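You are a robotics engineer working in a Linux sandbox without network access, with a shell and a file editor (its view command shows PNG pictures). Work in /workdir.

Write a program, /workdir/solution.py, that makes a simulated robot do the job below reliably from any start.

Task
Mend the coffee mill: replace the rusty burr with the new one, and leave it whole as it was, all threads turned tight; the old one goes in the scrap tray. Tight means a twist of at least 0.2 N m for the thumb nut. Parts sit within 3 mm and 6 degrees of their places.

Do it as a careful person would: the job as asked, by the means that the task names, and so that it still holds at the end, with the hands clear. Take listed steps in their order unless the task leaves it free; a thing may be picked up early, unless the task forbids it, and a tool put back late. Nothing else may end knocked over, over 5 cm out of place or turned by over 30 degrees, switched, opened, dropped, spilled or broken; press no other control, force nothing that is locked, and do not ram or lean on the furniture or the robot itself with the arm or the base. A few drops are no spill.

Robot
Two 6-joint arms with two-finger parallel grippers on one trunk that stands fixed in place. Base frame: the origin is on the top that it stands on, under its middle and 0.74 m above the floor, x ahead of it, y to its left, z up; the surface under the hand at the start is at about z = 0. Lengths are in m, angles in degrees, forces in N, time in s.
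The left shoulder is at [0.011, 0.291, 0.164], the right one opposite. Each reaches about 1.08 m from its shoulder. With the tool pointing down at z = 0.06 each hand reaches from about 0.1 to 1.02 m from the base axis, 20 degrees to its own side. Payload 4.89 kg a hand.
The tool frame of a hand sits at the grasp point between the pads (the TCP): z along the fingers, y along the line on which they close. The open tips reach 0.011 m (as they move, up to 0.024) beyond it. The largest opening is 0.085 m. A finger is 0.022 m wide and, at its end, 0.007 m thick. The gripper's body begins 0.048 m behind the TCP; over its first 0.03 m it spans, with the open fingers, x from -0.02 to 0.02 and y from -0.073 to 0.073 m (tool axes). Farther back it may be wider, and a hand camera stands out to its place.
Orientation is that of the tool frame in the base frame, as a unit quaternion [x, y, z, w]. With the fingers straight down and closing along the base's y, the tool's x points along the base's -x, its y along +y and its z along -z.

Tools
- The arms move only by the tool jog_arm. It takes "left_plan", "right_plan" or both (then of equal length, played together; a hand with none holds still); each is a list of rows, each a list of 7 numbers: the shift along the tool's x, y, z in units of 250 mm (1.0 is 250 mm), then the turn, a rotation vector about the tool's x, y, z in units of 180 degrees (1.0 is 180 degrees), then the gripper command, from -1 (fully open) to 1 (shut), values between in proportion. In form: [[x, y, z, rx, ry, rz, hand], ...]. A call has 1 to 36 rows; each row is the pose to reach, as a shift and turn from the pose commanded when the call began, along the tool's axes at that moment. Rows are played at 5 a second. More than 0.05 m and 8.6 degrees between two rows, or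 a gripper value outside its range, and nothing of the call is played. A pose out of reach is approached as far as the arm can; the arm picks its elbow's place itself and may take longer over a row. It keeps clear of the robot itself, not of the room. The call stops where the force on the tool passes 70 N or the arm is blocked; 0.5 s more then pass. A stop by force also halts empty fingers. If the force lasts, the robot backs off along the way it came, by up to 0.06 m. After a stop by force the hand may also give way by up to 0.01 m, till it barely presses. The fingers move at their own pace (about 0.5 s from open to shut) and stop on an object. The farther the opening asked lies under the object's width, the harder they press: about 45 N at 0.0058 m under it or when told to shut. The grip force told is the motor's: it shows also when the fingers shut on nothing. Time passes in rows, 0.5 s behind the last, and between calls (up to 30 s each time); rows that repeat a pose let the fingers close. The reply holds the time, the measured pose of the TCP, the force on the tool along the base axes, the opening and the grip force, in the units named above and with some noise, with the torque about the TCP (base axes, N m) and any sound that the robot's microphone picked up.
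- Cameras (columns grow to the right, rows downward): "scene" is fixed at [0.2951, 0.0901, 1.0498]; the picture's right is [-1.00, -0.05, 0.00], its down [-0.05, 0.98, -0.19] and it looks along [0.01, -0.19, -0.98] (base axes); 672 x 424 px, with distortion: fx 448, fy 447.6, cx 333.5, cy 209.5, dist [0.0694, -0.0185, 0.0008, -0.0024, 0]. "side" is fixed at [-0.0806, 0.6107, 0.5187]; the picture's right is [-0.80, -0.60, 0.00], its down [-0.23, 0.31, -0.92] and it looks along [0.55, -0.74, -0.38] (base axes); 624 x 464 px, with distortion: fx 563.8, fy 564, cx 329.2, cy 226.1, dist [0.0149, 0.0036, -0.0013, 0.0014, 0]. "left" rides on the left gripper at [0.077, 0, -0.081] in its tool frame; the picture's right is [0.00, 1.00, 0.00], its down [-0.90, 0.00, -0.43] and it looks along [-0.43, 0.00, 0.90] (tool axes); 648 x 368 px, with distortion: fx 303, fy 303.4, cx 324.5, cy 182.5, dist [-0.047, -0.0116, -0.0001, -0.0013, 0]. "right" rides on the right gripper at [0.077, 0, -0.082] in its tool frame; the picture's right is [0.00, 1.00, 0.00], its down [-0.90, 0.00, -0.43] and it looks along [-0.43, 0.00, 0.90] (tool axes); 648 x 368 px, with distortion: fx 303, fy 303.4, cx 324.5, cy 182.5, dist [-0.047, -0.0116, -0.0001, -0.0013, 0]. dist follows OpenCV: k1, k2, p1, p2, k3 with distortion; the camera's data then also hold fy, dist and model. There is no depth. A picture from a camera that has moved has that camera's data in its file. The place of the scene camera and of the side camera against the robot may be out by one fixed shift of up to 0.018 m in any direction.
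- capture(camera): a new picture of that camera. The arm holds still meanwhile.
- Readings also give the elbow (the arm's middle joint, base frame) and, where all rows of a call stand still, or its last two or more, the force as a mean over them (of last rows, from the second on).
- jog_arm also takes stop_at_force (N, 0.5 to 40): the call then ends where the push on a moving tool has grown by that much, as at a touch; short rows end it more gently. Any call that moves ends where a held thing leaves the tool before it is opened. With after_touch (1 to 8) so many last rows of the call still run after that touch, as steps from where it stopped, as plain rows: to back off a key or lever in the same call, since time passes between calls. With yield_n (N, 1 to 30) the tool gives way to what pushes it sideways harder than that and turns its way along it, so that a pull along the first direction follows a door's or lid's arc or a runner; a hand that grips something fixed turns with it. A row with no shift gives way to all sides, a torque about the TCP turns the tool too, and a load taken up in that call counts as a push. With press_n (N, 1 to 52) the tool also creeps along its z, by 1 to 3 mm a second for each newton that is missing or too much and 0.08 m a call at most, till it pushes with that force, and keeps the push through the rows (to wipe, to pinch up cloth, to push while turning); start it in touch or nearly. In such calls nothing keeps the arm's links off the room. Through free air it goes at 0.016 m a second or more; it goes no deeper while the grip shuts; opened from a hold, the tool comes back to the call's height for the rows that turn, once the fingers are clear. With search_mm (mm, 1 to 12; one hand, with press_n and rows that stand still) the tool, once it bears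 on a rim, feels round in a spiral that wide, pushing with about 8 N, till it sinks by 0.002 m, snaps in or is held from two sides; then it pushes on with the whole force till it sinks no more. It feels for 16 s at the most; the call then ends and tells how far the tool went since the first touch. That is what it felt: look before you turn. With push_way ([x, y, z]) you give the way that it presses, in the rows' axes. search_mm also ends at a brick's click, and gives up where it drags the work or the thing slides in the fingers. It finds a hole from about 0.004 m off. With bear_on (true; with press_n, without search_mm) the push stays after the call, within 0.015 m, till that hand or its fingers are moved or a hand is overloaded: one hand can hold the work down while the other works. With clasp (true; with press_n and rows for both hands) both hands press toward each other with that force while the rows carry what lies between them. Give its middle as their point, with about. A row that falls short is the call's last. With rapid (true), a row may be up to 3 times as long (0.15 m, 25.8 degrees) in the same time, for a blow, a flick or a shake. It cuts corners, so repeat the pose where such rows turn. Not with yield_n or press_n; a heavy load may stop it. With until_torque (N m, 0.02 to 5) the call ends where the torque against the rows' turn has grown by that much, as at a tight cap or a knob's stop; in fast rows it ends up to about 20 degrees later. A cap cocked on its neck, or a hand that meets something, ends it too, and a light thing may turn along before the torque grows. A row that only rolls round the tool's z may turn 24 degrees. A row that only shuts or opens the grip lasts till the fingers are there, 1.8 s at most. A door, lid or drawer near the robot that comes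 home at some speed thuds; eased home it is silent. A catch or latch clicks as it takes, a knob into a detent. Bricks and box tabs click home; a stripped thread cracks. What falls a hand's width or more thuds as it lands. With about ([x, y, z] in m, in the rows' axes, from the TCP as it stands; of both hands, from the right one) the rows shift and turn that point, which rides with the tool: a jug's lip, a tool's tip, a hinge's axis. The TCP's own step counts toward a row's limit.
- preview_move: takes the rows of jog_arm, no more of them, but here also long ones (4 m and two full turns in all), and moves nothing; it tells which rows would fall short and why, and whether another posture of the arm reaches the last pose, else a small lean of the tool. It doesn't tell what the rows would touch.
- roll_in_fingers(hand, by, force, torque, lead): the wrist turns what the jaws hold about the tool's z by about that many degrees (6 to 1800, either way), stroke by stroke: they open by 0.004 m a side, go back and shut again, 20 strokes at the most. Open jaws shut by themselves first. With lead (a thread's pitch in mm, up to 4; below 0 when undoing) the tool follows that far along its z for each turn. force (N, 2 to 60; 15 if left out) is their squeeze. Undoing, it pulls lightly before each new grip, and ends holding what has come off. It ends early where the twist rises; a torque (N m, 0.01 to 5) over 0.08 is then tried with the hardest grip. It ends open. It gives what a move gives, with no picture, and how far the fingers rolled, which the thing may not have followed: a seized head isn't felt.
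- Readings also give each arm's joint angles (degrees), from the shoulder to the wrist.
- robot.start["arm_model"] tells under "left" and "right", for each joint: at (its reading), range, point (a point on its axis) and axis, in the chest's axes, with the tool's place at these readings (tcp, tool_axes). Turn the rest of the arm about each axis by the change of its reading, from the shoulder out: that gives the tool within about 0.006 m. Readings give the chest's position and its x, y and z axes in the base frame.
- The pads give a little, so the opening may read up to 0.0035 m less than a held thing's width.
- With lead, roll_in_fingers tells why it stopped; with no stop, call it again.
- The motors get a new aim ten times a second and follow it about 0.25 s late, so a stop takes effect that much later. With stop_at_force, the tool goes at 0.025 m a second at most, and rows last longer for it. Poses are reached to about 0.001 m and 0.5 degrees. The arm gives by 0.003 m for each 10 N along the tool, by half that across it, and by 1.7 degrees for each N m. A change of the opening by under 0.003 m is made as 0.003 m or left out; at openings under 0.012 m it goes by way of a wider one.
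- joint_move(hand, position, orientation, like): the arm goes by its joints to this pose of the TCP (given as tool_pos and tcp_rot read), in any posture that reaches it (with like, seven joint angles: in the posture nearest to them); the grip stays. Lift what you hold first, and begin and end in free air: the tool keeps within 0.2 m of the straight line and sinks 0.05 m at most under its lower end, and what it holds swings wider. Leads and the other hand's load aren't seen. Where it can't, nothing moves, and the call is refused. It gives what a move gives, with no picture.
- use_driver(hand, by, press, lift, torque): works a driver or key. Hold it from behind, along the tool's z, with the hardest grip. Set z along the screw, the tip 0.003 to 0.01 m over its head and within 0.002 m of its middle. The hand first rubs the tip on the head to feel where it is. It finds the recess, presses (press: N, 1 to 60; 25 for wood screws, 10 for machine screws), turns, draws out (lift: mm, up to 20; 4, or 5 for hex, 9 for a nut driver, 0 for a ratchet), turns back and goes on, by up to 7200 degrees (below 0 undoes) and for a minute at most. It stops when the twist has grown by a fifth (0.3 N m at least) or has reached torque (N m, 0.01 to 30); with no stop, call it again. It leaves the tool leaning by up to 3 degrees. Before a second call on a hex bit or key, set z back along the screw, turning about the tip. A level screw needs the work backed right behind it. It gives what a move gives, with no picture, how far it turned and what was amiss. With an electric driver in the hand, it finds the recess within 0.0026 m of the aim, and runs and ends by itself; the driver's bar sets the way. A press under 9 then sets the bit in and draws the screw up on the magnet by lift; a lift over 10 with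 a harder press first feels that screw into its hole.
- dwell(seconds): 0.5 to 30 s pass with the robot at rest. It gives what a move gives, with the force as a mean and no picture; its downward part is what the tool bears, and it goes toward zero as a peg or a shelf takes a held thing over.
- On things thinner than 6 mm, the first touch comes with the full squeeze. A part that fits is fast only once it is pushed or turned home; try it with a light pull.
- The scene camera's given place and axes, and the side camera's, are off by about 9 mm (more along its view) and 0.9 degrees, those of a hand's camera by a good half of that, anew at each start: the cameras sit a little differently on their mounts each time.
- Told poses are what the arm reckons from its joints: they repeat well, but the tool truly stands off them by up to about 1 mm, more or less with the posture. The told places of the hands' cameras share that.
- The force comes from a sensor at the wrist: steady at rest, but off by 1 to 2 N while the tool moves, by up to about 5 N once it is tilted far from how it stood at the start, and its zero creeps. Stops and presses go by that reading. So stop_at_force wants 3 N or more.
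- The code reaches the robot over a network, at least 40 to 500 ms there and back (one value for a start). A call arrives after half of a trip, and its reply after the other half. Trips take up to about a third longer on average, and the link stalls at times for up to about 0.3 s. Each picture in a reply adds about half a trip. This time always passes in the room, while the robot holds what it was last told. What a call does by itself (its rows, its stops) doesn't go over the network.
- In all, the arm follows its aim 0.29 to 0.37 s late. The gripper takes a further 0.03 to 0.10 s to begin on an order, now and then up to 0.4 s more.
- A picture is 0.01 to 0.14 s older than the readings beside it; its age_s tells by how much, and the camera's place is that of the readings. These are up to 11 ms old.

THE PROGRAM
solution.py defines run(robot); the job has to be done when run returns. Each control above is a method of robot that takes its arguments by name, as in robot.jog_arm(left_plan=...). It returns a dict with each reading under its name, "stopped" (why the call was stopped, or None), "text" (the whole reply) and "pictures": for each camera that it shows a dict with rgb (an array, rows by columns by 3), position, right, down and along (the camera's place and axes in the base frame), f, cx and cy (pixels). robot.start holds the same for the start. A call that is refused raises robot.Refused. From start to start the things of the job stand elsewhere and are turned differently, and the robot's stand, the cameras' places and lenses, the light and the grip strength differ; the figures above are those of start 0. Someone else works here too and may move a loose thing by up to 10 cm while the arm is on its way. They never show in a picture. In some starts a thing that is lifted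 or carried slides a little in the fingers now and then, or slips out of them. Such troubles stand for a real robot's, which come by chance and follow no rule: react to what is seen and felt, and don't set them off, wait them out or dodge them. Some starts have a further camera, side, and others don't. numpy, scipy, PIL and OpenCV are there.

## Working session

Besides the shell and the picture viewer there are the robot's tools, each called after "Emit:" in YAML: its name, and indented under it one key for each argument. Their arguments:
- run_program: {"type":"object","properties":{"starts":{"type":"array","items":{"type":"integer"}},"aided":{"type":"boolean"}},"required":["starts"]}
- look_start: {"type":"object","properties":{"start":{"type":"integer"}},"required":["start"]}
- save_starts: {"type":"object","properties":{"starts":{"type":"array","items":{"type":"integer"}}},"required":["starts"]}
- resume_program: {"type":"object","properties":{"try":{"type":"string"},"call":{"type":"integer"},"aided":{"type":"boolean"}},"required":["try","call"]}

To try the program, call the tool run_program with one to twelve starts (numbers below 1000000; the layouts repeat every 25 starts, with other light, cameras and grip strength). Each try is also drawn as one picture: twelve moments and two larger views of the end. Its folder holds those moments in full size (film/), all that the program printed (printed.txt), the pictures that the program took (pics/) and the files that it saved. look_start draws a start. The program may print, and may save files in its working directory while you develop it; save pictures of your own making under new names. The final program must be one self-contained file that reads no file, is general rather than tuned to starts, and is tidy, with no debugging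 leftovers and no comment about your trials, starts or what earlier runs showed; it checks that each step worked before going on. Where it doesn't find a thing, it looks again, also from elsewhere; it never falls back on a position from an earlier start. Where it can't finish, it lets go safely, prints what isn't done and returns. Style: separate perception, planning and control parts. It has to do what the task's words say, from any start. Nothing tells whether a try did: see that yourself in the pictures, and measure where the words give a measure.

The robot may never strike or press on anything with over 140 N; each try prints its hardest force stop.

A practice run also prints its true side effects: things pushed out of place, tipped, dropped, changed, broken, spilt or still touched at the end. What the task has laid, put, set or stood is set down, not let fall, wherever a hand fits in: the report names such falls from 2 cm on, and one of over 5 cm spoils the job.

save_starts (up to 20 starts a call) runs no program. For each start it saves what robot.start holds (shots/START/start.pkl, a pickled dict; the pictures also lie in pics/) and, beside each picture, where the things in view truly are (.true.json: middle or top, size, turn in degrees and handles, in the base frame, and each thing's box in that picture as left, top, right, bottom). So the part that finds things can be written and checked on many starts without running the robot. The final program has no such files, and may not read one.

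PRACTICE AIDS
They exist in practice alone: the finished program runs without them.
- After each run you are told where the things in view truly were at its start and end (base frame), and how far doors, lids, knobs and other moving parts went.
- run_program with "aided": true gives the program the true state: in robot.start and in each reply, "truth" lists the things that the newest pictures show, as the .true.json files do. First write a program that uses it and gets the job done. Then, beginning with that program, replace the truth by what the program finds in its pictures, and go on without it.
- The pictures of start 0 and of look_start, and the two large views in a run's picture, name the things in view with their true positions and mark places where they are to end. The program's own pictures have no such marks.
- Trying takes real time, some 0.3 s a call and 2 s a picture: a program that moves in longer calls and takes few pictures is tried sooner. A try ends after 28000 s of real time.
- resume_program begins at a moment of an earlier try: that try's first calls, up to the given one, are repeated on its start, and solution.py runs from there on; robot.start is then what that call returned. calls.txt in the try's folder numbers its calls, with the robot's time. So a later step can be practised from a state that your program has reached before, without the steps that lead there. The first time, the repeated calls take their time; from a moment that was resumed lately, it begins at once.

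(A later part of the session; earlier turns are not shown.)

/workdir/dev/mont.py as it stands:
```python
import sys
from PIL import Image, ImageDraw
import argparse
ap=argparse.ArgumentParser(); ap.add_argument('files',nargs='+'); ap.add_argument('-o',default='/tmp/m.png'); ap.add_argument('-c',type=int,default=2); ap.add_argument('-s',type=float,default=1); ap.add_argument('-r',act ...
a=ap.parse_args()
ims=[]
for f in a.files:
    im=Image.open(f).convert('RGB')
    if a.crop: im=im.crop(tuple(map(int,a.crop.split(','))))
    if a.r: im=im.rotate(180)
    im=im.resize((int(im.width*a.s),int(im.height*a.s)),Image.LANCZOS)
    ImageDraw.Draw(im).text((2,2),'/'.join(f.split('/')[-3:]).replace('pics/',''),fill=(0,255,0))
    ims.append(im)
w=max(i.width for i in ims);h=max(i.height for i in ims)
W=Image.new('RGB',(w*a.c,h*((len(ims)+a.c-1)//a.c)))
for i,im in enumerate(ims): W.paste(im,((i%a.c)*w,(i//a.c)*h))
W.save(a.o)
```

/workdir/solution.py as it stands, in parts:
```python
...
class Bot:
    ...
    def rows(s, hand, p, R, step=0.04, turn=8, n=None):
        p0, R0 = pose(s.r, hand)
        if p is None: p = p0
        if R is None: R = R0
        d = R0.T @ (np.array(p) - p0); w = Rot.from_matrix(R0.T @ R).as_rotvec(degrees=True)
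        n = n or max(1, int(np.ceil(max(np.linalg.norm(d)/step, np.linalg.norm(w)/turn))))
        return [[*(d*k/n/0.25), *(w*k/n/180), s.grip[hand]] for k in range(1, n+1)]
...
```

Emit:
run_program:
  starts: [15]
  aided: true

```text
start 15: the program ran to its end; ended at 171 s after 116 calls; force stops 0; side effects: none; picture: runs/006_start15/film.png
truly, at the start (base frame, m): coffee mill box middle [0.241, -0.047, 0.096], turned -93.0 degrees; new burr middle [0.344, -0.399, 0.014], turned 130.0 degrees; mill hopper middle [0.241, -0.047, 0.116], turned -93.0 degrees; hopper cover middle [0.241, -0.047, 0.152], turned -93.0 degrees; mill crank middle [0.239, -0.089, 0.186], turned -93.0 degrees; thumb nut middle [0.241, -0.047, 0.193], turned -93.0 degrees; scrap tray top [0.36, 0.23, 0.004], turned -90.0 degrees; scrap tray middle [0.36, 0.23, 0.011], turned -90.0 degrees; leaflet middle [0.694, -0.194, 0.133], turned -85.0 degrees
truly, at the end (base frame, m): coffee mill box middle [0.241, -0.047, 0.096], turned -92.0 degrees; new burr middle [0.344, -0.399, 0.014], turned 130.0 degrees; mill hopper middle [0.241, -0.047, 0.116], turned -93.0 degrees; hopper cover middle [0.201, 0.118, 0.017], turned -93.0 degrees; mill crank middle [0.438, 0.008, 0.019], turned -92.0 degrees; thumb nut middle [0.36, 0.09, 0.011], turned 171.0 degrees; rusty burr middle [0.241, -0.047, 0.104], turned -92.0 degrees; scrap tray top [0.36, 0.23, 0.004], turned -90.0 degrees; leaflet middle [0.694, -0.194, 0.133], turned -85.0 degrees; scrap tray middle [0.36, 0.23, 0.011], turned -90.0 degrees
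 0 [0.0, 0.192]
      new burr [0.344, -0.399, 0.014] 130.0 0 [0.0, 0.028]
      mill hopper [0.241, -0.047, 0.116] -93.0 0 [0.09, 0.142]
      hopper cover [0.201, 0.118, 0.017] -93.0 0 [0.0, 0.033]
      mill crank [0.438, 0.008, 0.019] -92.0 0 [0.0, 0.037]
      thumb nut [0.36, 0.09, 0.011] 171.0 0 [0.0, 0.022]
      rusty burr [0.241, -0.047, 0.104] -92.0 0 [0.09, 0.118]
hopper t 151.2 p [0.276, -0.0272, 0.1746] F [0.7, -0.3, -0.6] T [0.04, 0.11, 0.0] w 0.0 g 27.4 q [48.4, 3.4, 0.0, 112.6, 116.0, 89.7, -11.6] stop None
up t 153.8 p [0.276, -0.027, 0.2147] F [0.3, 0.2, -0.7] T [-0.02, 0.05, 0.0] w 0.0 g 27.2 q [48.4, 1.1, 0.0, 108.6, 109.8, 89.7, -11.6] stop None
      coffee mill box [0.241, -0.047, 0.096] -92.0 0 [0.0, 0.192]
      new burr [0.344, -0.399, 0.014] 130.0 0 [0.0, 0.028]
      mill hopper [0.241, -0.047, 0.116] -93.0 0 [0.09, 0.142]
      hopper cover [0.201, 0.118, 0.017] -93.0 0 [0.0, 0.033]
      mill crank [0.438, 0.008, 0.019] -92.0 0 [0.0, 0.037]
      thumb nut [0.36, 0.09, 0.011] 171.0 0 [0.0, 0.022]
      rusty burr [0.241, -0.047, 0.104] -92.0 0 [0.09, 0.118]
up t 155.6 p [0.2758, -0.0268, 0.2893] F [0.9, 0.2, -0.2] T [-0.04, 0.14, 0.0] w 0.0 g 27.6 q [48.4, -1.4, 0.0, 99.9, 98.5, 89.7, -11.6] stop None
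      coffee mill box [0.241, -0.047, 0.096] -92.0 0 [0.0, 0.192]
      new burr [0.344, -0.399, 0.014] 130.0 0 [0.0, 0.028]
      mill hopper [0.241, -0.047, 0.116] -93.0 0 [0.09, 0.142]
      hopper cover [0.201, 0.118, 0.017] -93.0 0 [0.0, 0.033]
      mill crank [0.438, 0.008, 0.019] -92.0 0 [0.0, 0.037]
      thumb nut [0.36, 0.09, 0.011] 171.0 0 [0.0, 0.022]
      rusty burr [0.241, -0.047, 0.104] -92.0 0 [0.09, 0.118]
held t 160.3 p [0.4423, -0.0794, 0.0921] F [0.8, 0.6, 0.2] T [-0.1, 0.12, 0.01] w 0.0 g 27.4 q [40.2, 25.8, 0.0, 97.1, 122.9, 89.7, -19.9] stop None
down t 162.7 p [0.4399, -0.0798, 0.0767] F [0.9, 0.0, -0.1] T [-0.01, 0.12, -0.01] w 0.0 g 27.3 q [40.3, 26.8, 0.0, 98.1, 124.9, 89.7, -19.7] stop None
open t 163.8 p [0.4399, -0.0799, 0.0767] F [0.6, -0.1, 0.2] T [0.0, 0.09, 0.01] w 0.0199 g 0.0 q [40.5, 26.9, 0.0, 98.0, 124.8, 90.2, -19.5] stop None
      coffee mill box [0.241, -0.047, 0.096] -92.0 0 [0.0, 0.192]
      new burr [0.344, -0.399, 0.014] 130.0 0 [0.0, 0.028]
      mill hopper [0.241, -0.047, 0.116] -93.0 0 [0.09, 0.142]
      hopper cover [0.201, 0.118, 0.017] -93.0 0 [0.0, 0.033]
      mill crank [0.438, 0.008, 0.019] -92.0 0 [0.0, 0.037]
      thumb nut [0.36, 0.09, 0.011] 171.0 0 [0.0, 0.022]
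```

```bash
cd /workdir; grep -v '^\[\]' runs/006_start15/printed.txt | sed 's/ q \[.*\] stop/ stop/' | cut -c1-200
```

```text
at t 8.4 p [0.2412, -0.0471, 0.207] F [0.6, 0.0, -0.2] T [0.01, 0.07, 0.01] w 0.04 g 0.0 stop None
undo t 12.3 p [0.241, -0.0471, 0.2083] F [-1.3, -2.9, -0.1] T [0.07, 0.04, -0.04] w 0.026 g 7.1 stop None
back t 16.2 p [0.2412, -0.0473, 0.2081] F [0.2, -0.2, 0.0] T [0.03, 0.03, 0.01] w 0.0375 g 0.0 stop None
      coffee mill box [0.241, -0.047, 0.096] -93.0 0 [0.0, 0.192]
      mill crank [0.239, -0.089, 0.185] -92.0 3 [0.164, 0.206]
      thumb nut [0.241, -0.047, 0.194] -136.0 0 [0.183, 0.205]
undo t 20.2 p [0.2409, -0.0469, 0.2094] F [0.2, 0.2, 0.6] T [0.0, 0.1, -0.03] w 0.0277 g 17.0 stop None
back t 24.1 p [0.2408, -0.0471, 0.209] F [0.5, 0.0, -0.1] T [0.02, 0.08, -0.01] w 0.0381 g 0.1 stop None
undo t 28.0 p [0.241, -0.0469, 0.2102] F [0.6, -0.4, 0.1] T [0.07, 0.06, -0.03] w 0.028 g 17.8 stop None
back t 31.9 p [0.2412, -0.0467, 0.2106] F [0.1, 0.0, -0.3] T [-0.02, 0.02, 0.0] w 0.0384 g 0.0 stop None
undo t 36.0 p [0.2409, -0.0472, 0.2115] F [0.9, -0.2, 0.4] T [0.02, 0.09, -0.03] w 0.026 g 9.6 stop None
back t 39.9 p [0.2408, -0.0473, 0.211] F [0.6, 0.0, -0.1] T [0.0, 0.09, 0.0] w 0.0381 g 0.1 stop None
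undo t 43.8 p [0.2408, -0.0474, 0.2125] F [0.7, 0.1, 0.0] T [-0.02, 0.06, -0.02] w 0.0277 g 17.0 stop None
back t 47.7 p [0.241, -0.0469, 0.2123] F [0.4, -0.1, 0.1] T [0.01, 0.06, 0.0] w 0.0381 g 0.0 stop None
      coffee mill box [0.241, -0.047, 0.096] -92.0 0 [0.0, 0.192]
      mill crank [0.239, -0.09, 0.183] -92.0 7 [0.158, 0.208]
      thumb nut [0.241, -0.047, 0.199] 102.0 0 [0.188, 0.21]
undo t 51.7 p [0.2409, -0.0467, 0.2139] F [0.4, 0.1, 0.0] T [-0.02, 0.09, -0.03] w 0.028 g 16.8 stop None
back t 55.6 p [0.2407, -0.0471, 0.2133] F [0.1, 0.1, -0.2] T [-0.02, 0.01, 0.0] w 0.0384 g 0.0 stop None
undo t 59.7 p [0.2409, -0.047, 0.2142] F [0.2, -0.5, 0.1] T [0.1, 0.06, -0.01] w 0.026 g 9.3 stop None
back t 63.6 p [0.2409, -0.0469, 0.215] F [0.5, -0.5, 0.3] T [0.07, 0.08, 0.0] w 0.0389 g 0.1 stop None
undo t 67.5 p [0.2408, -0.0469, 0.2161] F [0.4, -0.1, -0.6] T [0.01, 0.07, 0.0] w 0.0277 g 16.6 stop None
back t 71.4 p [0.2408, -0.0471, 0.2158] F [0.6, 0.3, -0.4] T [-0.03, 0.08, 0.0] w 0.0381 g 0.1 stop None
      coffee mill box [0.241, -0.047, 0.096] -92.0 0 [0.0, 0.192]
      mill crank [0.239, -0.09, 0.183] -92.0 7 [0.158, 0.208]
      thumb nut [0.241, -0.047, 0.2] 13.0 0 [0.189, 0.211]
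undo t 75.4 p [0.2408, -0.0468, 0.2168] F [0.8, 0.2, -0.3] T [-0.02, 0.12, -0.01] w 0.0277 g 17.8 stop None
up t 76.8 p [0.2406, -0.047, 0.2369] F [0.3, -0.2, -1.1] T [0.02, 0.04, -0.01] w 0.0277 g 34.7 stop None
      coffee mill box [0.241, -0.047, 0.096] -92.0 0 [0.0, 0.192]
      mill crank [0.239, -0.09, 0.183] -92.0 7 [0.158, 0.208]
      thumb nut [0.241, -0.047, 0.221] -16.0 0 [0.21, 0.233]
held t 83.7 p [0.3594, 0.0888, 0.0334] F [0.0, 0.5, -0.2] T [-0.07, 0.01, 0.0] w 0.0277 g 34.4 stop None
down t 85.6 p [0.36, 0.0897, 0.0263] F [0.3, 0.0, 0.9] T [0.0, 0.03, 0.0] w 0.0277 g 34.5 stop stopped in row 6 (left hand): the force on the tool changed by as much as was asked; the commanded pose n
open t 86.7 p [0.36, 0.0897, 0.0262] F [0.8, 0.0, 0.6] T [-0.01, 0.11, 0.01] w 0.0448 g 0.1 stop None
crank t 94.0 p [0.2411, -0.0469, 0.1952] F [-1.4, 0.3, 0.4] T [-0.04, 0.07, 0.02] w 0.026 g 36.1 stop None
up t 96.4 p [0.2409, -0.0468, 0.2347] F [0.2, 0.5, -1.4] T [-0.04, 0.01, 0.0] w 0.026 g 35.8 stop None
      coffee mill box [0.241, -0.047, 0.096] -92.0 0 [0.0, 0.192]
      hopper cover [0.241, -0.047, 0.152] -93.0 0 [0.135, 0.168]
      mill crank [0.239, -0.09, 0.223] -92.0 7 [0.198, 0.247]
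held t 101.4 p [0.4399, 0.0505, 0.0382] F [0.3, 0.3, -0.1] T [-0.01, 0.05, 0.02] w 0.026 g 35.9 stop None
down t 104.0 p [0.44, 0.0495, 0.0256] F [0.8, 0.5, 0.9] T [-0.11, 0.1, 0.02] w 0.026 g 35.8 stop stopped in row 9 (left hand): the force on the tool changed by as much as was asked; the commanded pose
open t 105.1 p [0.44, 0.0495, 0.0256] F [0.9, 0.2, 0.5] T [-0.04, 0.13, 0.0] w 0.0448 g 0.0 stop None
cover t 113.4 p [0.2409, -0.0465, 0.1788] F [0.6, -0.2, 0.2] T [0.03, 0.11, 0.01] w 0.0241 g 35.5 stop None
up t 117.2 p [0.2407, -0.0469, 0.2498] F [0.7, -0.1, -1.7] T [0.01, 0.1, -0.01] w 0.0241 g 35.5 stop None
      coffee mill box [0.241, -0.047, 0.096] -92.0 0 [0.0, 0.192]
      hopper cover [0.241, -0.048, 0.222] -93.0 0 [0.206, 0.239]
      mill crank [0.438, 0.008, 0.019] -92.0 0 [0.0, 0.037]
held t 121.8 p [0.1997, 0.1198, 0.0522] F [0.3, 0.1, -0.5] T [-0.02, 0.06, 0.0] w 0.0241 g 35.1 stop None
down t 124.0 p [0.2003, 0.1192, 0.0439] F [0.6, 0.3, 1.2] T [-0.09, 0.1, 0.01] w 0.0241 g 35.9 stop stopped in row 7 (left hand): the force on the tool changed by as much as was asked; the commanded p
open t 125.1 p [0.2003, 0.1192, 0.0439] F [0.5, -0.1, 0.6] T [0.02, 0.08, 0.01] w 0.0451 g 0.1 stop None
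mill t 138.2 p [0.2882, -0.0881, 0.1589] F [1.3, -1.9, 1.1] T [0.1, -0.05, -0.12] w 0.0851 g 0.2 stop None
mill t 140.0 p [0.2721, -0.0722, 0.2099] F [-0.1, -1.8, -0.5] T [0.28, -0.02, -0.15] w 0.0851 g 0.2 stop None
rim t 148.7 p [0.2763, -0.027, 0.1714] F [0.9, 0.2, 0.9] T [0.01, 0.08, 0.01] w 0.0199 g 0.0 stop stopped in row 12 (left hand): the force on the tool changed by as much as was asked; the commanded po
      coffee mill box [0.241, -0.047, 0.096] -92.0 0 [0.0, 0.192]
      new burr [0.344, -0.399, 0.014] 130.0 0 [0.0, 0.028]
      mill hopper [0.241, -0.047, 0.116] -93.0 0 [0.09, 0.142]
      hopper cover [0.201, 0.118, 0.017] -93.0 0 [0.0, 0.033]
      mill crank [0.438, 0.008, 0.019] -92.0 0 [0.0, 0.037]
      thumb nut [0.36, 0.09, 0.011] 171.0 0 [0.0, 0.022]
      rusty burr [0.241, -0.047, 0.104] -92.0 0 [0.09, 0.118]
hopper t 151.2 p [0.276, -0.0272, 0.1746] F [0.7, -0.3, -0.6] T [0.04, 0.11, 0.0] w 0.0 g 27.4 stop None
up t 153.8 p [0.276, -0.027, 0.2147] F [0.3, 0.2, -0.7] T [-0.02, 0.05, 0.0] w 0.0 g 27.2 stop None
      coffee mill box [0.241, -0.047, 0.096] -92.0 0 [0.0, 0.192]
      new burr [0.344, -0.399, 0.014] 130.0 0 [0.0, 0.028]
      mill hopper [0.241, -0.047, 0.116] -93.0 0 [0.09, 0.142]
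      hopper cover [0.201, 0.118, 0.017] -93.0 0 [0.0, 0.033]
      mill crank [0.438, 0.008, 0.019] -92.0 0 [0.0, 0.037]
      thumb nut [0.36, 0.09, 0.011] 171.0 0 [0.0, 0.022]
      rusty burr [0.241, -0.047, 0.104] -92.0 0 [0.09, 0.118]
up t 155.6 p [0.2758, -0.0268, 0.2893] F [0.9, 0.2, -0.2] T [-0.04, 0.14, 0.0] w 0.0 g 27.6 stop None
      coffee mill box [0.241, -0.047, 0.096] -92.0 0 [0.0, 0.192]
      new burr [0.344, -0.399, 0.014] 130.0 0 [0.0, 0.028]
      mill hopper [0.241, -0.047, 0.116] -93.0 0 [0.09, 0.142]
      hopper cover [0.201, 0.118, 0.017] -93.0 0 [0.0, 0.033]
      mill crank [0.438, 0.008, 0.019] -92.0 0 [0.0, 0.037]
      thumb nut [0.36, 0.09, 0.011] 171.0 0 [0.0, 0.022]
      rusty burr [0.241, -0.047, 0.104] -92.0 0 [0.09, 0.118]
held t 160.3 p [0.4423, -0.0794, 0.0921] F [0.8, 0.6, 0.2] T [-0.1, 0.12, 0.01] w 0.0 g 27.4 stop None
down t 162.7 p [0.4399, -0.0798, 0.0767] F [0.9, 0.0, -0.1] T [-0.01, 0.12, -0.01] w 0.0 g 27.3 stop None
open t 163.8 p [0.4399, -0.0799, 0.0767] F [0.6, -0.1, 0.2] T [0.0, 0.09, 0.01] w 0.0199 g 0.0 stop None
      coffee mill box [0.241, -0.047, 0.096] -92.0 0 [0.0, 0.192]
      new burr [0.344, -0.399, 0.014] 130.0 0 [0.0, 0.028]
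      mill hopper [0.241, -0.047, 0.116] -93.0 0 [0.09, 0.142]
      hopper cover [0.201, 0.118, 0.017] -93.0 0 [0.0, 0.033]
      mill crank [0.438, 0.008, 0.019] -92.0 0 [0.0, 0.037]
      thumb nut [0.36, 0.09, 0.011] 171.0 0 [0.0, 0.022]
```

```bash
cd /workdir; P=runs/006_start15/pics; ls $P/*.png | xargs -n1 basename | tr '\n' ' '; python3 dev/mont.py -r $(ls $P/*_right.png | tail -5 | head -3) $(ls $P/*_left.png | tail -12 | head -2) $(ls $P/*_left.png | tail -9 | head -1) $(ls $P/*_left.png | tail -2) --crop 170,0,480,368 -s 1.25 -c 4
```

```text
000_left.png 000_right.png 000_scene.png 000_side.png 009_side.png 022_side.png 032_side.png 036_side.png 042_left.png 046_left.png 048_left.png 051_left.png 055_left.png 057_left.png 058_side.png 063_left.png 067_left.png 069_left.png 073_left.png 076_left.png 079_left.png 080_side.png 084_left.png 088_left.png 090_left.png 093_left.png 096_left.png 099_right.png 102_right.png 107_left.png 109_left.png 110_right.png 111_side.png 114_left.png 117_left.png 118_right.png 119_side.png 121_left.png 122_right.png 123_side.png 127_left.png 131_left.png 133_left.png 135_side.png 137_left.png 139_left.png 
```

View /tmp/m.png

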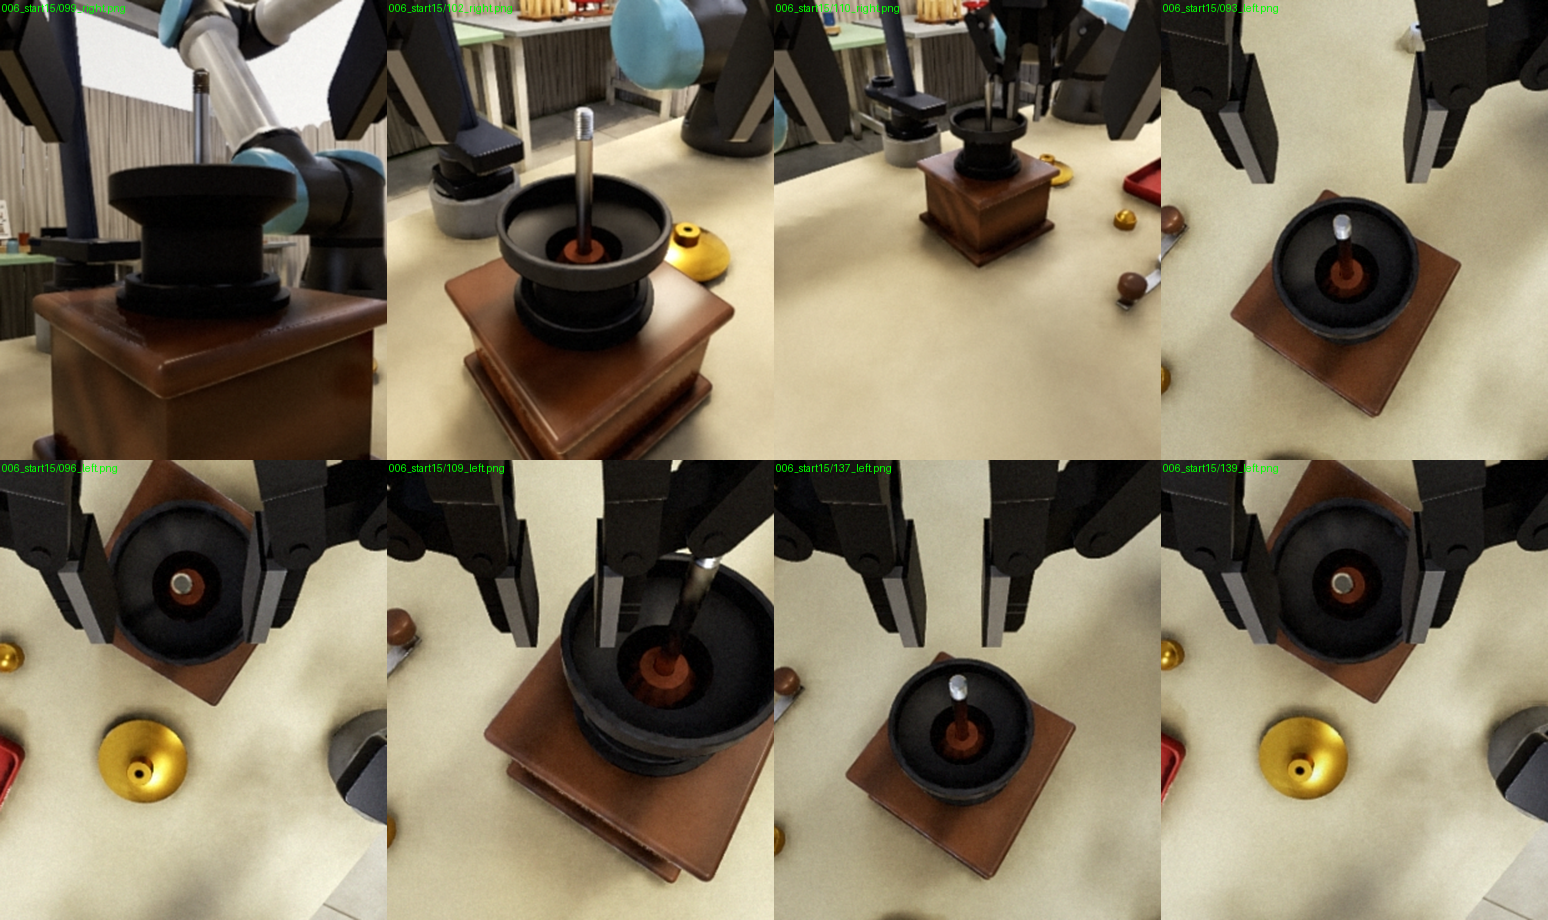

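```bash
cd /workdir; cat > dev/lib1.py <<'EOF'
import numpy as np, cv2, pickle
from scipy.spatial.transform import Rotation as Rot
UP = np.array([0, 0, 1.])
def tilted(yaw, tilt=0):
    return Rot.from_euler('z', yaw, degrees=True).as_matrix() @ np.diag([-1., 1, -1]) @ Rot.from_euler('y', tilt, degrees=True).as_matrix()
def G(w): return float(np.clip(1 - 2*w/0.085, -1, 1))
def extra(r):
    return [l[:150] for l in r['text'].split('\n') if not l.startswith(('left_', 'right_', 'chest', 'time', 'left joints', 'right joints'))]
class Hand:
    def __init__(s, robot, name, w=None):
        s.robot, s.name, s.r = robot, name, robot.start
        s.p, s.R = s.meas(); s.g = G(s.r[name+'_gripper_width'] if w is None else w)
    def meas(s):
        return np.array(s.r[s.name+'_tool_pos'], float), Rot.from_quat(s.r[s.name+'_tcp_rot']).as_matrix()
    def show(s, tag):
        r, h = s.r, s.name
        print(tag, 't', r['time'], 'p', r[h+'_tool_pos'], 'e', np.round((s.meas()[0]-s.p)*1000, 1), 'F', r[h+'_wrist_force'], 'T', r[h+'_ft_torque'], 'w', r[h+'_gripper_width'], 'g', r[h+'_grasp_force'], *extra(r))
    def jog(s, rows, **kw):
        s.r = s.robot.jog_arm(**{s.name+'_plan': [[float(v) for v in r] for r in rows]}, **kw)
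        s.g = rows[-1][6]
        if s.r['stopped'] or 'press_n' in kw or 'yield_n' in kw: s.p, s.R = s.meas()
        else:
            s.p = s.p + s.R @ np.array(rows[-1][:3])*0.25; s.R = s.R @ Rot.from_rotvec(np.array(rows[-1][3:6])*np.pi).as_matrix()
    def sync(s):
        s.r = s.robot.dwell(seconds=0.5); s.p, s.R = s.meas()
    def move(s, p=None, R=None, step=0.04, turn=8.4, **kw):
        p = s.p if p is None else np.array(p); R = s.R if R is None else R
        for _ in range(4):
            d = s.R.T @ (p - s.p); w = Rot.from_matrix(s.R.T @ R).as_rotvec(degrees=True)
            n = max(1, int(np.ceil(max(np.linalg.norm(d)/step, np.linalg.norm(w)/turn))))
            s.jog([[*(d*k/n/0.25), *(w*k/n/180), s.g] for k in range(1, n+1)][:36], **kw)
            if n <= 36 or s.r['stopped']: break
    def width(s, w, n=1): s.jog([[0]*6+[G(w)]]*n)
    def snap(s): return s.robot.capture(camera=s.name)
    def roll(s, deg, dz=0, g=None, step=23.6, pre=(), **kw):
        n = int(np.ceil(abs(deg)/step)); g = s.g if g is None else g
        s.jog([[0]*6+[x] for x in pre] + [[0, 0, dz*k/n/0.25, 0, 0, deg*k/n/180, g] for k in range(1, n+1)], **kw)
    def tr(s, *names):
        T = {t['name']: t for t in s.snap()['truth'] if 'centre' in t}
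        for n, t in T.items():
            if any(k in n for k in names): print('     ', n, t['centre'], t['yaw'], t['tilt'], t['foot_top_z'])
        return T
EOF
cat > dev/e5.py <<'EOF'
def run(robot):
    h = Hand(robot, 'left'); o = Hand(robot, 'right')
    m = np.array([0.2408, -0.047, 0])
    o.move([0.45, -0.5, 0.45], tilted(60))
    h.sync()
    R = tilted(0, 40); corner = R @ [-0.011, 0, 0.024]
    hx = R[:, 0]*[1, 1, 0]; hx /= np.linalg.norm(hx)
    offh = -R[:, 1]*0.0408 + UP*0.0415 - corner - hx*0.0018
    h.g = G(0.014)
    h.move(m + offh + UP*0.2, R); h.show('over')
    h.move(m + offh + UP*0.11); h.sync(); h.snap()
    h.move(m + offh + UP*0.09, step=0.004, stop_at_force=3); h.show('rim'); h.snap()
    h.width(0); h.show('shut'); h.tr('mill hopper', 'box')
    h.move(h.p + UP*0.03, step=0.005, stop_at_force=10); h.show('up'); h.tr('mill hopper')
    h.move(h.p + UP*0.085, step=0.02); h.show('up')
    hp = np.array([0.44, -0.13, 0])
    h.move(hp + offh + UP*0.205); h.move(hp + offh + UP*0.012); h.show('low'); h.tr('mill hopper')
    h.move(hp + offh - UP*0.004, step=0.002, stop_at_force=5); h.show('down')
    h.width(0.014); h.move(h.p + UP*0.06); h.tr('mill hopper'); h.move(h.p + UP*0.14)
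    # old burr
    offb = UP*0.0015 - R @ [-0.011, 0, 0.0226]
    h.g = G(0.043)
    h.move(m + offb + UP*0.2); h.snap()
    h.move(m + offb + UP*0.12, step=0.02); h.sync(); h.snap()
    h.move(m + offb + UP*0.09, step=0.004, stop_at_force=3); h.show('burr'); h.snap()
    h.width(0); h.show('shut'); h.tr('rusty', 'box')
    h.move(m + offb + UP*0.2, step=0.005, stop_at_force=6); h.show('up'); h.tr('rusty', 'box')
    t = np.array([0.36, 0.23, 0.004])
    h.move(t + offb + UP*0.2); h.move(t + offb + UP*0.03)
    h.move(t + offb - UP*0.004, step=0.003, stop_at_force=4); h.show('tray')
    h.width(0.055); h.move(h.p + UP*0.08); h.tr('rusty', 'tray'); h.move(h.p + UP*0.17)
    n = np.array([0.344, -0.399, 0])
    o.move([0.3, -0.7, 0.55])
    h.move(n + offb + UP*0.25); h.show('new'); h.snap()
    h.move(n + offb + UP*0.06); h.sync(); h.snap()
    h.move(n + offb, step=0.005, stop_at_force=3); h.show('at'); h.snap()
    h.width(0); h.show('shut'); h.tr('new')
    h.move(n + offb + UP*0.21); h.move(m + offb + UP*0.21); h.sync(); h.snap()
    h.move(m + offb + UP*0.196); h.tr('new', 'box')
    h.move(m + offb + UP*0.18, step=0.002, stop_at_force=3); h.show('ins'); h.snap()
    if h.r['stopped']:
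        h.jog([[0]*6+[h.g]]*5, press_n=6, search_mm=4, push_way=[float(v) for v in h.R.T @ -UP]); h.show('search'); h.tr('new', 'box')
    h.move(m + offb + UP*0.086, step=0.005, stop_at_force=5); h.show('ins'); h.tr('new', 'box')
    h.width(0.043); h.move(m + offb + UP*0.21, step=0.02); h.tr('new', 'box')
    h.g = G(0.014)
    h.move(hp + offh + UP*0.2); h.move(hp + offh + UP*0.03); h.sync(); T = h.tr('mill hopper')
    hp = np.array(T['mill hopper']['centre'])*[1, 1, 0]
    h.move(hp + offh, step=0.004, stop_at_force=3); h.width(0); h.show('shut')
    h.move(hp + offh + UP*0.205); h.move(m + offh + UP*0.205); h.tr('mill hopper')
    h.move(m + offh + UP*0.125, step=0.02); h.sync(); h.tr('mill hopper')
    h.move(m + offh + UP*0.086, step=0.003, stop_at_force=5); h.show('seat'); h.tr('mill hopper')
    h.width(0.014); h.move(h.p + UP*0.12, step=0.02); T = h.tr('mill hopper', 'box')
    for name, at, z, seat, yaw in [('cover', [0.2005, 0.1185, 0], 0.0439, 0.135, -60), ('crank', [0.4395, 0.0495, 0], 0.026, 0.168, -93), ('nut', [0.36, 0.0898, 0], 0.026, 0.182, -53)]:
        at = np.array(at); h.g = G(0.045)
        h.move(at + UP*0.26, tilted(yaw)); h.move(at + UP*(z+0.05)); h.sync(); h.snap()
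        h.move(at + UP*z, step=0.01); h.width(0); h.show('shut'); h.snap()
        h.move(at + UP*(z+0.205)); h.move(m + UP*(z+0.205)); h.sync()
        if name == 'nut': h.roll(-165)
        h.move(m + UP*(z+0.197)); h.tr(name, 'box')
        h.move(m + UP*(z+seat-0.004), step=0.003, stop_at_force=4); h.show('seat'); h.tr(name, 'box')
        if name == 'nut': break
        h.width(0.045); h.move(m + UP*0.26); h.tr(name, 'box')
    h.roll(330, 0.0011, press_n=4, until_torque=0.15); h.show('screw'); h.tr('nut', 'box', 'crank')
    h.move(h.p + UP*0.002, step=0.001, stop_at_force=3); h.show('pull'); h.tr('nut', 'box', 'crank')
EOF
cat dev/lib1.py dev/e5.py > solution.py
```

```text
(no output)
```

Emit:
resume_program:
  try: "006_start15"
  call: 115
  aided: true

```text
start 15: the program ran to its end; ended at 339 s after 132 calls; force stops 2, the hardest at 89 N; side effects: lapmill nut is still touched; picture: runs/007_start15/film.png
truly, at the start (base frame, m): coffee mill box middle [0.241, -0.047, 0.096], turned -93.0 degrees; new burr middle [0.344, -0.399, 0.014], turned 130.0 degrees; mill hopper middle [0.241, -0.047, 0.116], turned -93.0 degrees; hopper cover middle [0.241, -0.047, 0.152], turned -93.0 degrees; mill crank middle [0.239, -0.089, 0.186], turned -93.0 degrees; thumb nut middle [0.241, -0.047, 0.193], turned -93.0 degrees; scrap tray top [0.36, 0.23, 0.004], turned -90.0 degrees; scrap tray middle [0.36, 0.23, 0.011], turned -90.0 degrees; leaflet middle [0.694, -0.194, 0.133], turned -85.0 degrees
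truly, at the end (base frame, m): coffee mill box middle [0.205, 0.048, 0.096], turned -84.0 degrees; new burr middle [0.345, -0.404, 0.014], turned 130.0 degrees; mill hopper middle [0.266, -0.169, 0.026], turned 117.0 degrees; hopper cover middle [0.192, 0.163, 0.017], turned -101.0 degrees; mill crank middle [0.218, -0.076, 0.015], turned -148.0 degrees; thumb nut middle [0.241, -0.047, 0.167], turned 7.0 degrees; rusty burr middle [0.361, 0.23, 0.018], turned -92.0 degrees; scrap tray top [0.36, 0.23, 0.004], turned -90.0 degrees; scrap tray middle [0.36, 0.23, 0.011], turned -90.0 degrees
 g 25.7 stops so far: 2, the hardest at 89 N
      coffee mill box [0.205, 0.048, 0.096] -84.0 0 [0.0, 0.192]
      hopper cover [0.192, 0.163, 0.017] -101.0 0 [0.0, 0.033]
seat t 293.1 p [0.2414, -0.0473, 0.1757] e [ 0.6 -0.3  0.8] F [0.7, -0.4, -0.1] T [0.06, 0.09, 0.02] w 0.0 g 26.6 stops so far: 2, the hardest at 89 N
      coffee mill box [0.205, 0.048, 0.096] -84.0 0 [0.0, 0.192]
      hopper cover [0.192, 0.163, 0.017] -101.0 0 [0.0, 0.033]
      coffee mill box [0.205, 0.048, 0.096] -84.0 0 [0.0, 0.192]
      hopper cover [0.192, 0.163, 0.017] -101.0 0 [0.0, 0.033]
shut t 304.3 p [0.4391, 0.0493, 0.0255] e [-0.4 -0.2 -0.5] F [0.2, -0.2, 0.4] T [0.05, 0.04, 0.0] w 0.026 g 35.5 stops so far: 2, the hardest at 89 N
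      coffee mill box [0.205, 0.048, 0.096] -84.0 0 [0.0, 0.192]
      mill crank [0.239, -0.089, 0.216] -91.0 0 [0.197, 0.235]
seat t 313.1 p [0.2405, -0.0473, 0.1902] e [-0.3 -0.3  0.2] F [-0.1, 0.5, -0.6] T [-0.04, -0.02, 0.01] w 0.026 g 35.9 stops so far: 2, the hardest at 89 N
      coffee mill box [0.205, 0.048, 0.096] -84.0 0 [0.0, 0.192]
      mill crank [0.24, -0.089, 0.183] -91.0 0 [0.165, 0.202]
      coffee mill box [0.205, 0.048, 0.096] -84.0 0 [0.0, 0.192]
      mill crank [0.218, -0.076, 0.015] -148.0 74 [-0.006, 0.036]
shut t 323.9 p [0.3601, 0.09, 0.0261] e [0.1 0.2 0.1] F [0.8, 0.1, 0.0] T [-0.01, 0.12, 0.02] w 0.028 g 35.3 stops so far: 2, the hardest at 89 N
      coffee mill box [0.205, 0.048, 0.096] -84.0 0 [0.0, 0.192]
      thumb nut [0.24, -0.047, 0.208] -24.0 0 [0.197, 0.219]
seat t 333.8 p [0.2404, -0.0476, 0.2043] e [-0.4 -0.6  0.3] F [0.7, -0.1, -1.3] T [0.01, 0.11, 0.01] w 0.028 g 35.4 stops so far: 2, the hardest at 89 N
      coffee mill box [0.205, 0.048, 0.096] -84.0 0 [0.0, 0.192]
      thumb nut [0.24, -0.048, 0.189] -24.0 0 [0.178, 0.2]
screw t 337.9 p [0.2406, -0.0469, 0.1799] e [0. 0. 0.] F [0.4, -0.3, -1.4] T [0.03, 0.05, 0.01] w 0.028 g 35.4 stops so far: 2, the hardest at 89 N
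      coffee mill box [0.205, 0.048, 0.096] -84.0 0 [0.0, 0.192]
      mill crank [0.218, -0.076, 0.015] -148.0 74 [-0.006, 0.036]
      thumb nut [0.241, -0.047, 0.165] 7.0 0 [0.154, 0.176]
pull t 339.3 p [0.2408, -0.047, 0.1821] e [ 0.2 -0.1  0.2] F [0.7, -0.2, -1.3] T [0.03, 0.1, 0.0] w 0.028 g 35.4 stops so far: 2, the hardest at 89 N
      coffee mill box [0.205, 0.048, 0.096] -84.0 0 [0.0, 0.192]
      mill crank [0.218, -0.076, 0.015] -148.0 74 [-0.006, 0.036]
      thumb nut [0.241, -0.047, 0.167] 7.0 0 [0.156, 0.178]
```

```bash
cd /workdir; cat runs/007_start15/printed.txt | cut -c1-220 | head -60
```

```text
over t 176.8 p [0.25, -0.0873, 0.267] e [0.4 0.5 0. ] F [1.5, 0.1, -0.4] T [-0.04, 0.22, -0.03] w 0.014 g 0.2
rim t 181.0 p [0.249, -0.0881, 0.1573] e [-0.6 -0.3  0.3] F [2.0, -0.5, -0.1] T [0.03, 0.23, -0.08] w 0.014 g 0.0
shut t 182.2 p [0.2489, -0.0881, 0.1574] e [-0.7 -0.3  0.4] F [1.3, -0.5, 0.2] T [-0.06, 0.22, -0.07] w 0.0045 g 33.1
      coffee mill box [0.241, -0.047, 0.096] -92.0 0 [0.0, 0.192]
      mill hopper [0.241, -0.047, 0.116] -94.0 0 [0.09, 0.143]
up t 184.2 p [0.2493, -0.0879, 0.1866] e [-0.3 -0.1 -0.4] F [1.5, -0.5, -3.3] T [-0.08, 0.18, -0.09] w 0.0045 g 33.7
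      mill hopper [0.242, -0.048, 0.145] -94.0 1 [0.118, 0.171]
up t 186.0 p [0.249, -0.0884, 0.2723] e [-0.6 -0.6  0.3] F [1.3, -0.3, -3.0] T [-0.12, 0.15, -0.07] w 0.0045 g 33.5
low t 189.6 p [0.4496, -0.171, 0.0792] e [ 0.8 -0.2  0.2] F [1.7, -0.3, -3.1] T [-0.12, 0.18, -0.07] w 0.0048 g 32.7
      mill hopper [0.443, -0.132, 0.035] -94.0 4 [0.004, 0.065]
down t 191.9 p [0.4488, -0.1712, 0.0683] e [0. 0. 0.] F [1.5, -0.1, -2.3] T [-0.1, 0.14, -0.04] w 0.0045 g 33.7 stopped in row 8 (left hand): the force on the tool changed by as much as was asked; the commanded pose now 
      mill hopper [0.442, -0.131, 0.026] -95.0 0 [0.0, 0.052]
burr t 203.1 p [0.2469, -0.0472, 0.1157] e [-0.  -0.2 -0.2] F [1.5, -0.3, -0.1] T [0.0, 0.18, -0.05] w 0.0428 g 0.0
shut t 204.9 p [0.247, -0.0471, 0.1159] e [ 0.1 -0.1  0. ] F [1.5, 0.0, 0.7] T [0.0, 0.11, -0.02] w 0.0367 g 35.7
      coffee mill box [0.241, -0.047, 0.096] -92.0 0 [0.0, 0.192]
      rusty burr [0.241, -0.047, 0.104] -92.0 0 [0.09, 0.118]
up t 210.1 p [0.2464, -0.0473, 0.2255] e [-0.5 -0.3 -0.4] F [1.4, -0.4, -1.8] T [0.03, 0.17, -0.09] w 0.0367 g 35.9
      coffee mill box [0.241, -0.047, 0.096] -92.0 0 [0.0, 0.192]
      rusty burr [0.24, -0.047, 0.213] -92.0 0 [0.199, 0.227]
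tray t 217.3 p [0.3667, 0.2299, 0.03] e [0. 0. 0.] F [1.5, -0.7, 0.8] T [0.05, 0.14, -0.09] w 0.0367 g 35.7 stopped in row 12 (left hand): the force on the tool changed by as much as was asked; the commanded pose now lie
      rusty burr [0.361, 0.23, 0.018] -92.0 0 [0.004, 0.032]
      scrap tray [0.36, 0.23, 0.011] -90.0 0 [0.0, 0.022]
new t 227.0 p [0.3505, -0.2913, 0.2757] e [  0.4 107.7  -0.2] F [2.0, -0.4, 0.2] T [0.02, 0.2, -0.07] w 0.0552 g 0.2 left hand out of reach, approached as far as the arm can: row 14 (row 14: joint 3 at its end (1 is at t
at t 234.1 p [0.3499, -0.3559, 0.0502] e [0. 0. 0.] F [1.6, -0.1, 0.1] T [0.01, 0.16, -0.06] w 0.0552 g 0.1 stopped in row 17 (left hand): the force on the tool changed by as much as was asked; the commanded pose now lie
shut t 235.4 p [0.3501, -0.3558, 0.0502] e [0.2 0.1 0. ] F [1.9, -0.5, -0.1] T [0.04, 0.21, -0.09] w 0.0 g 28.7
      new burr [0.345, -0.404, 0.014] 130.0 0 [0.0, 0.028]
      coffee mill box [0.203, 0.056, 0.096] -82.0 0 [0.0, 0.192]
      new burr [0.345, -0.404, 0.014] 130.0 0 [0.0, 0.028]
ins t 244.8 p [0.2473, -0.0459, 0.206] e [0.4 1.1 0.1] F [2.0, -0.6, 0.2] T [0.04, 0.21, -0.09] w 0.0 g 28.5
ins t 249.4 p [0.2475, -0.0464, 0.1116] e [ 0.6  0.6 -0.3] F [1.6, -0.3, -0.4] T [0.01, 0.22, -0.07] w 0.0 g 28.9
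      coffee mill box [0.203, 0.056, 0.096] -82.0 0 [0.0, 0.192]
      new burr [0.345, -0.404, 0.014] 130.0 0 [0.0, 0.028]
      coffee mill box [0.203, 0.056, 0.096] -82.0 0 [0.0, 0.192]
      new burr [0.345, -0.404, 0.014] 130.0 0 [0.0, 0.028]
      mill hopper [0.442, -0.131, 0.026] -95.0 0 [0.0, 0.052]
shut t 260.9 p [0.45, -0.1716, 0.0674] e [-0.8  0.2  0.4] F [0.7, 0.3, 0.2] T [-0.07, 0.15, -0.03] w 0.0045 g 33.5
      mill hopper [0.243, -0.05, 0.226] -96.0 6 [0.194, 0.258]
      mill hopper [0.243, -0.05, 0.147] -96.0 6 [0.115, 0.179]
seat t 271.1 p [0.2494, -0.0874, 0.1525] e [-0.2  0.4 -0.5] F [1.5, -0.7, -2.7] T [-0.07, 0.12, -0.1] w 0.0045 g 32.9
      mill hopper [0.243, -0.05, 0.107] -96.0 6 [0.075, 0.139]
      coffee mill box [0.203, 0.056, 0.096] -82.0 0 [0.0, 0.192]
      mill hopper [0.265, -0.168, 0.026] 117.0 180 [0.0, 0.052]
shut t 282.9 p [0.2024, 0.1194, 0.1099] e [0.7 0.2 2.3] F [1.7, 3.1, 11.8] T [0.04, 0.03, 0.02] w 0.0 g 25.7 stops so far: 2, the hardest at 89 N
      coffee mill box [0.205, 0.048, 0.096] -84.0 0 [0.0, 0.192]
      hopper cover [0.192, 0.163, 0.017] -101.0 0 [0.0, 0.033]
seat t 293.1 p [0.2414, -0.0473, 0.1757] e [ 0.6 -0.3  0.8] F [0.7, -0.4, -0.1] T [0.06, 0.09, 0.02] w 0.0 g 26.6 stops so far: 2, the hardest at 89 N
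      coffee mill box [0.205, 0.048, 0.096] -84.0 0 [0.0, 0.192]
      hopper cover [0.192, 0.163, 0.017] -101.0 0 [0.0, 0.033]
      coffee mill box [0.205, 0.048, 0.096] -84.0 0 [0.0, 0.192]
      hopper cover [0.192, 0.163, 0.017] -101.0 0 [0.0, 0.033]
shut t 304.3 p [0.4391, 0.0493, 0.0255] e [-0.4 -0.2 -0.5] F [0.2, -0.2, 0.4] T [0.05, 0.04, 0.0] w 0.026 g 35.5 stops so far: 2, the hardest at 89 N
      coffee mill box [0.205, 0.048, 0.096] -84.0 0 [0.0, 0.192]
      mill crank [0.239, -0.089, 0.216] -91.0 0 [0.197, 0.235]
seat t 313.1 p [0.2405, -0.0473, 0.1902] e [-0.3 -0.3  0.2] F [-0.1, 0.5, -0.6] T [-0.04, -0.02, 0.01] w 0.026 g 35.9 stops so far: 2, the hardest at 89 N
      coffee mill box [0.205, 0.048, 0.096] -84.0 0 [0.0, 0.192]
      mill crank [0.24, -0.089, 0.183] -91.0 0 [0.165, 0.202]
      coffee mill box [0.205, 0.048, 0.096] -84.0 0 [0.0, 0.192]
      mill crank [0.218, -0.076, 0.015] -148.0 74 [-0.006, 0.036]
shut t 323.9 p [0.3601, 0.09, 0.0261] e [0.1 0.2 0.1] F [0.8, 0.1, 0.0] T [-0.01, 0.12, 0.02] w 0.028 g 35.3 stops so far: 2, the hardest at 89 N
      coffee mill box [0.205, 0.048, 0.096] -84.0 0 [0.0, 0.192]
```

```bash
cd /workdir; ls runs/007_start15/film; P=runs/007_start15/pics; ls $P/*.png | xargs -n1 basename | tr '\n' ' '; F=($(ls $P/*_left.png)); python3 dev/mont.py -r ${F[2]} ${F[3]} ${F[4]} ${F[5]} ${F[6]} ${F[8]} ${F[9]} ${F[10]} ${F[11]} ${F[13]} --crop 170,0,480,368 -s 1 -c 5;  python3 dev/mont.py $(ls runs/007_start15/film/*.png | sed -n 4,7p) -s 0.7 -c 4 -o /tmp/m1.png; grep '^new' runs/007_start15/printed.txt
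```

```text
00_0s.png
01_20s.png
02_52s.png
03_75s.png
04_93s.png
05_117s.png
06_138s.png
07_173s.png
08_205s.png
09_242s.png
10_303s.png
11_339s.png
146_left.png 148_left.png 150_left.png 153_left.png 157_left.png 162_left.png 165_left.png 168_left.png 170_left.png 173_left.png 175_left.png 182_left.png 186_left.png 190_left.png 192_left.png 194_left.png 198_left.png 201_left.png 203_left.png 205_left.png 208_left.png 213_left.png 218_left.png 221_left.png 224_left.png 227_left.png 231_left.png 234_left.png 240_left.png 242_left.png 245_left.png 249_left.png 253_left.png 258_left.png 260_left.png 263_left.png 268_left.png 271_left.png 277_left.png 279_left.png 282_left.png 284_left.png new t 227.0 p [0.3505, -0.2913, 0.2757] e [  0.4 107.7  -0.2] F [2.0, -0.4, 0.2] T [0.02, 0.2, -0.07] w 0.0552 g 0.2 left hand out of reach, approached as far as the arm can: row 14 (row 14: joint 3 at its end (1 is at the shoulder); short by 0.029 m and 0.0 degrees)
```

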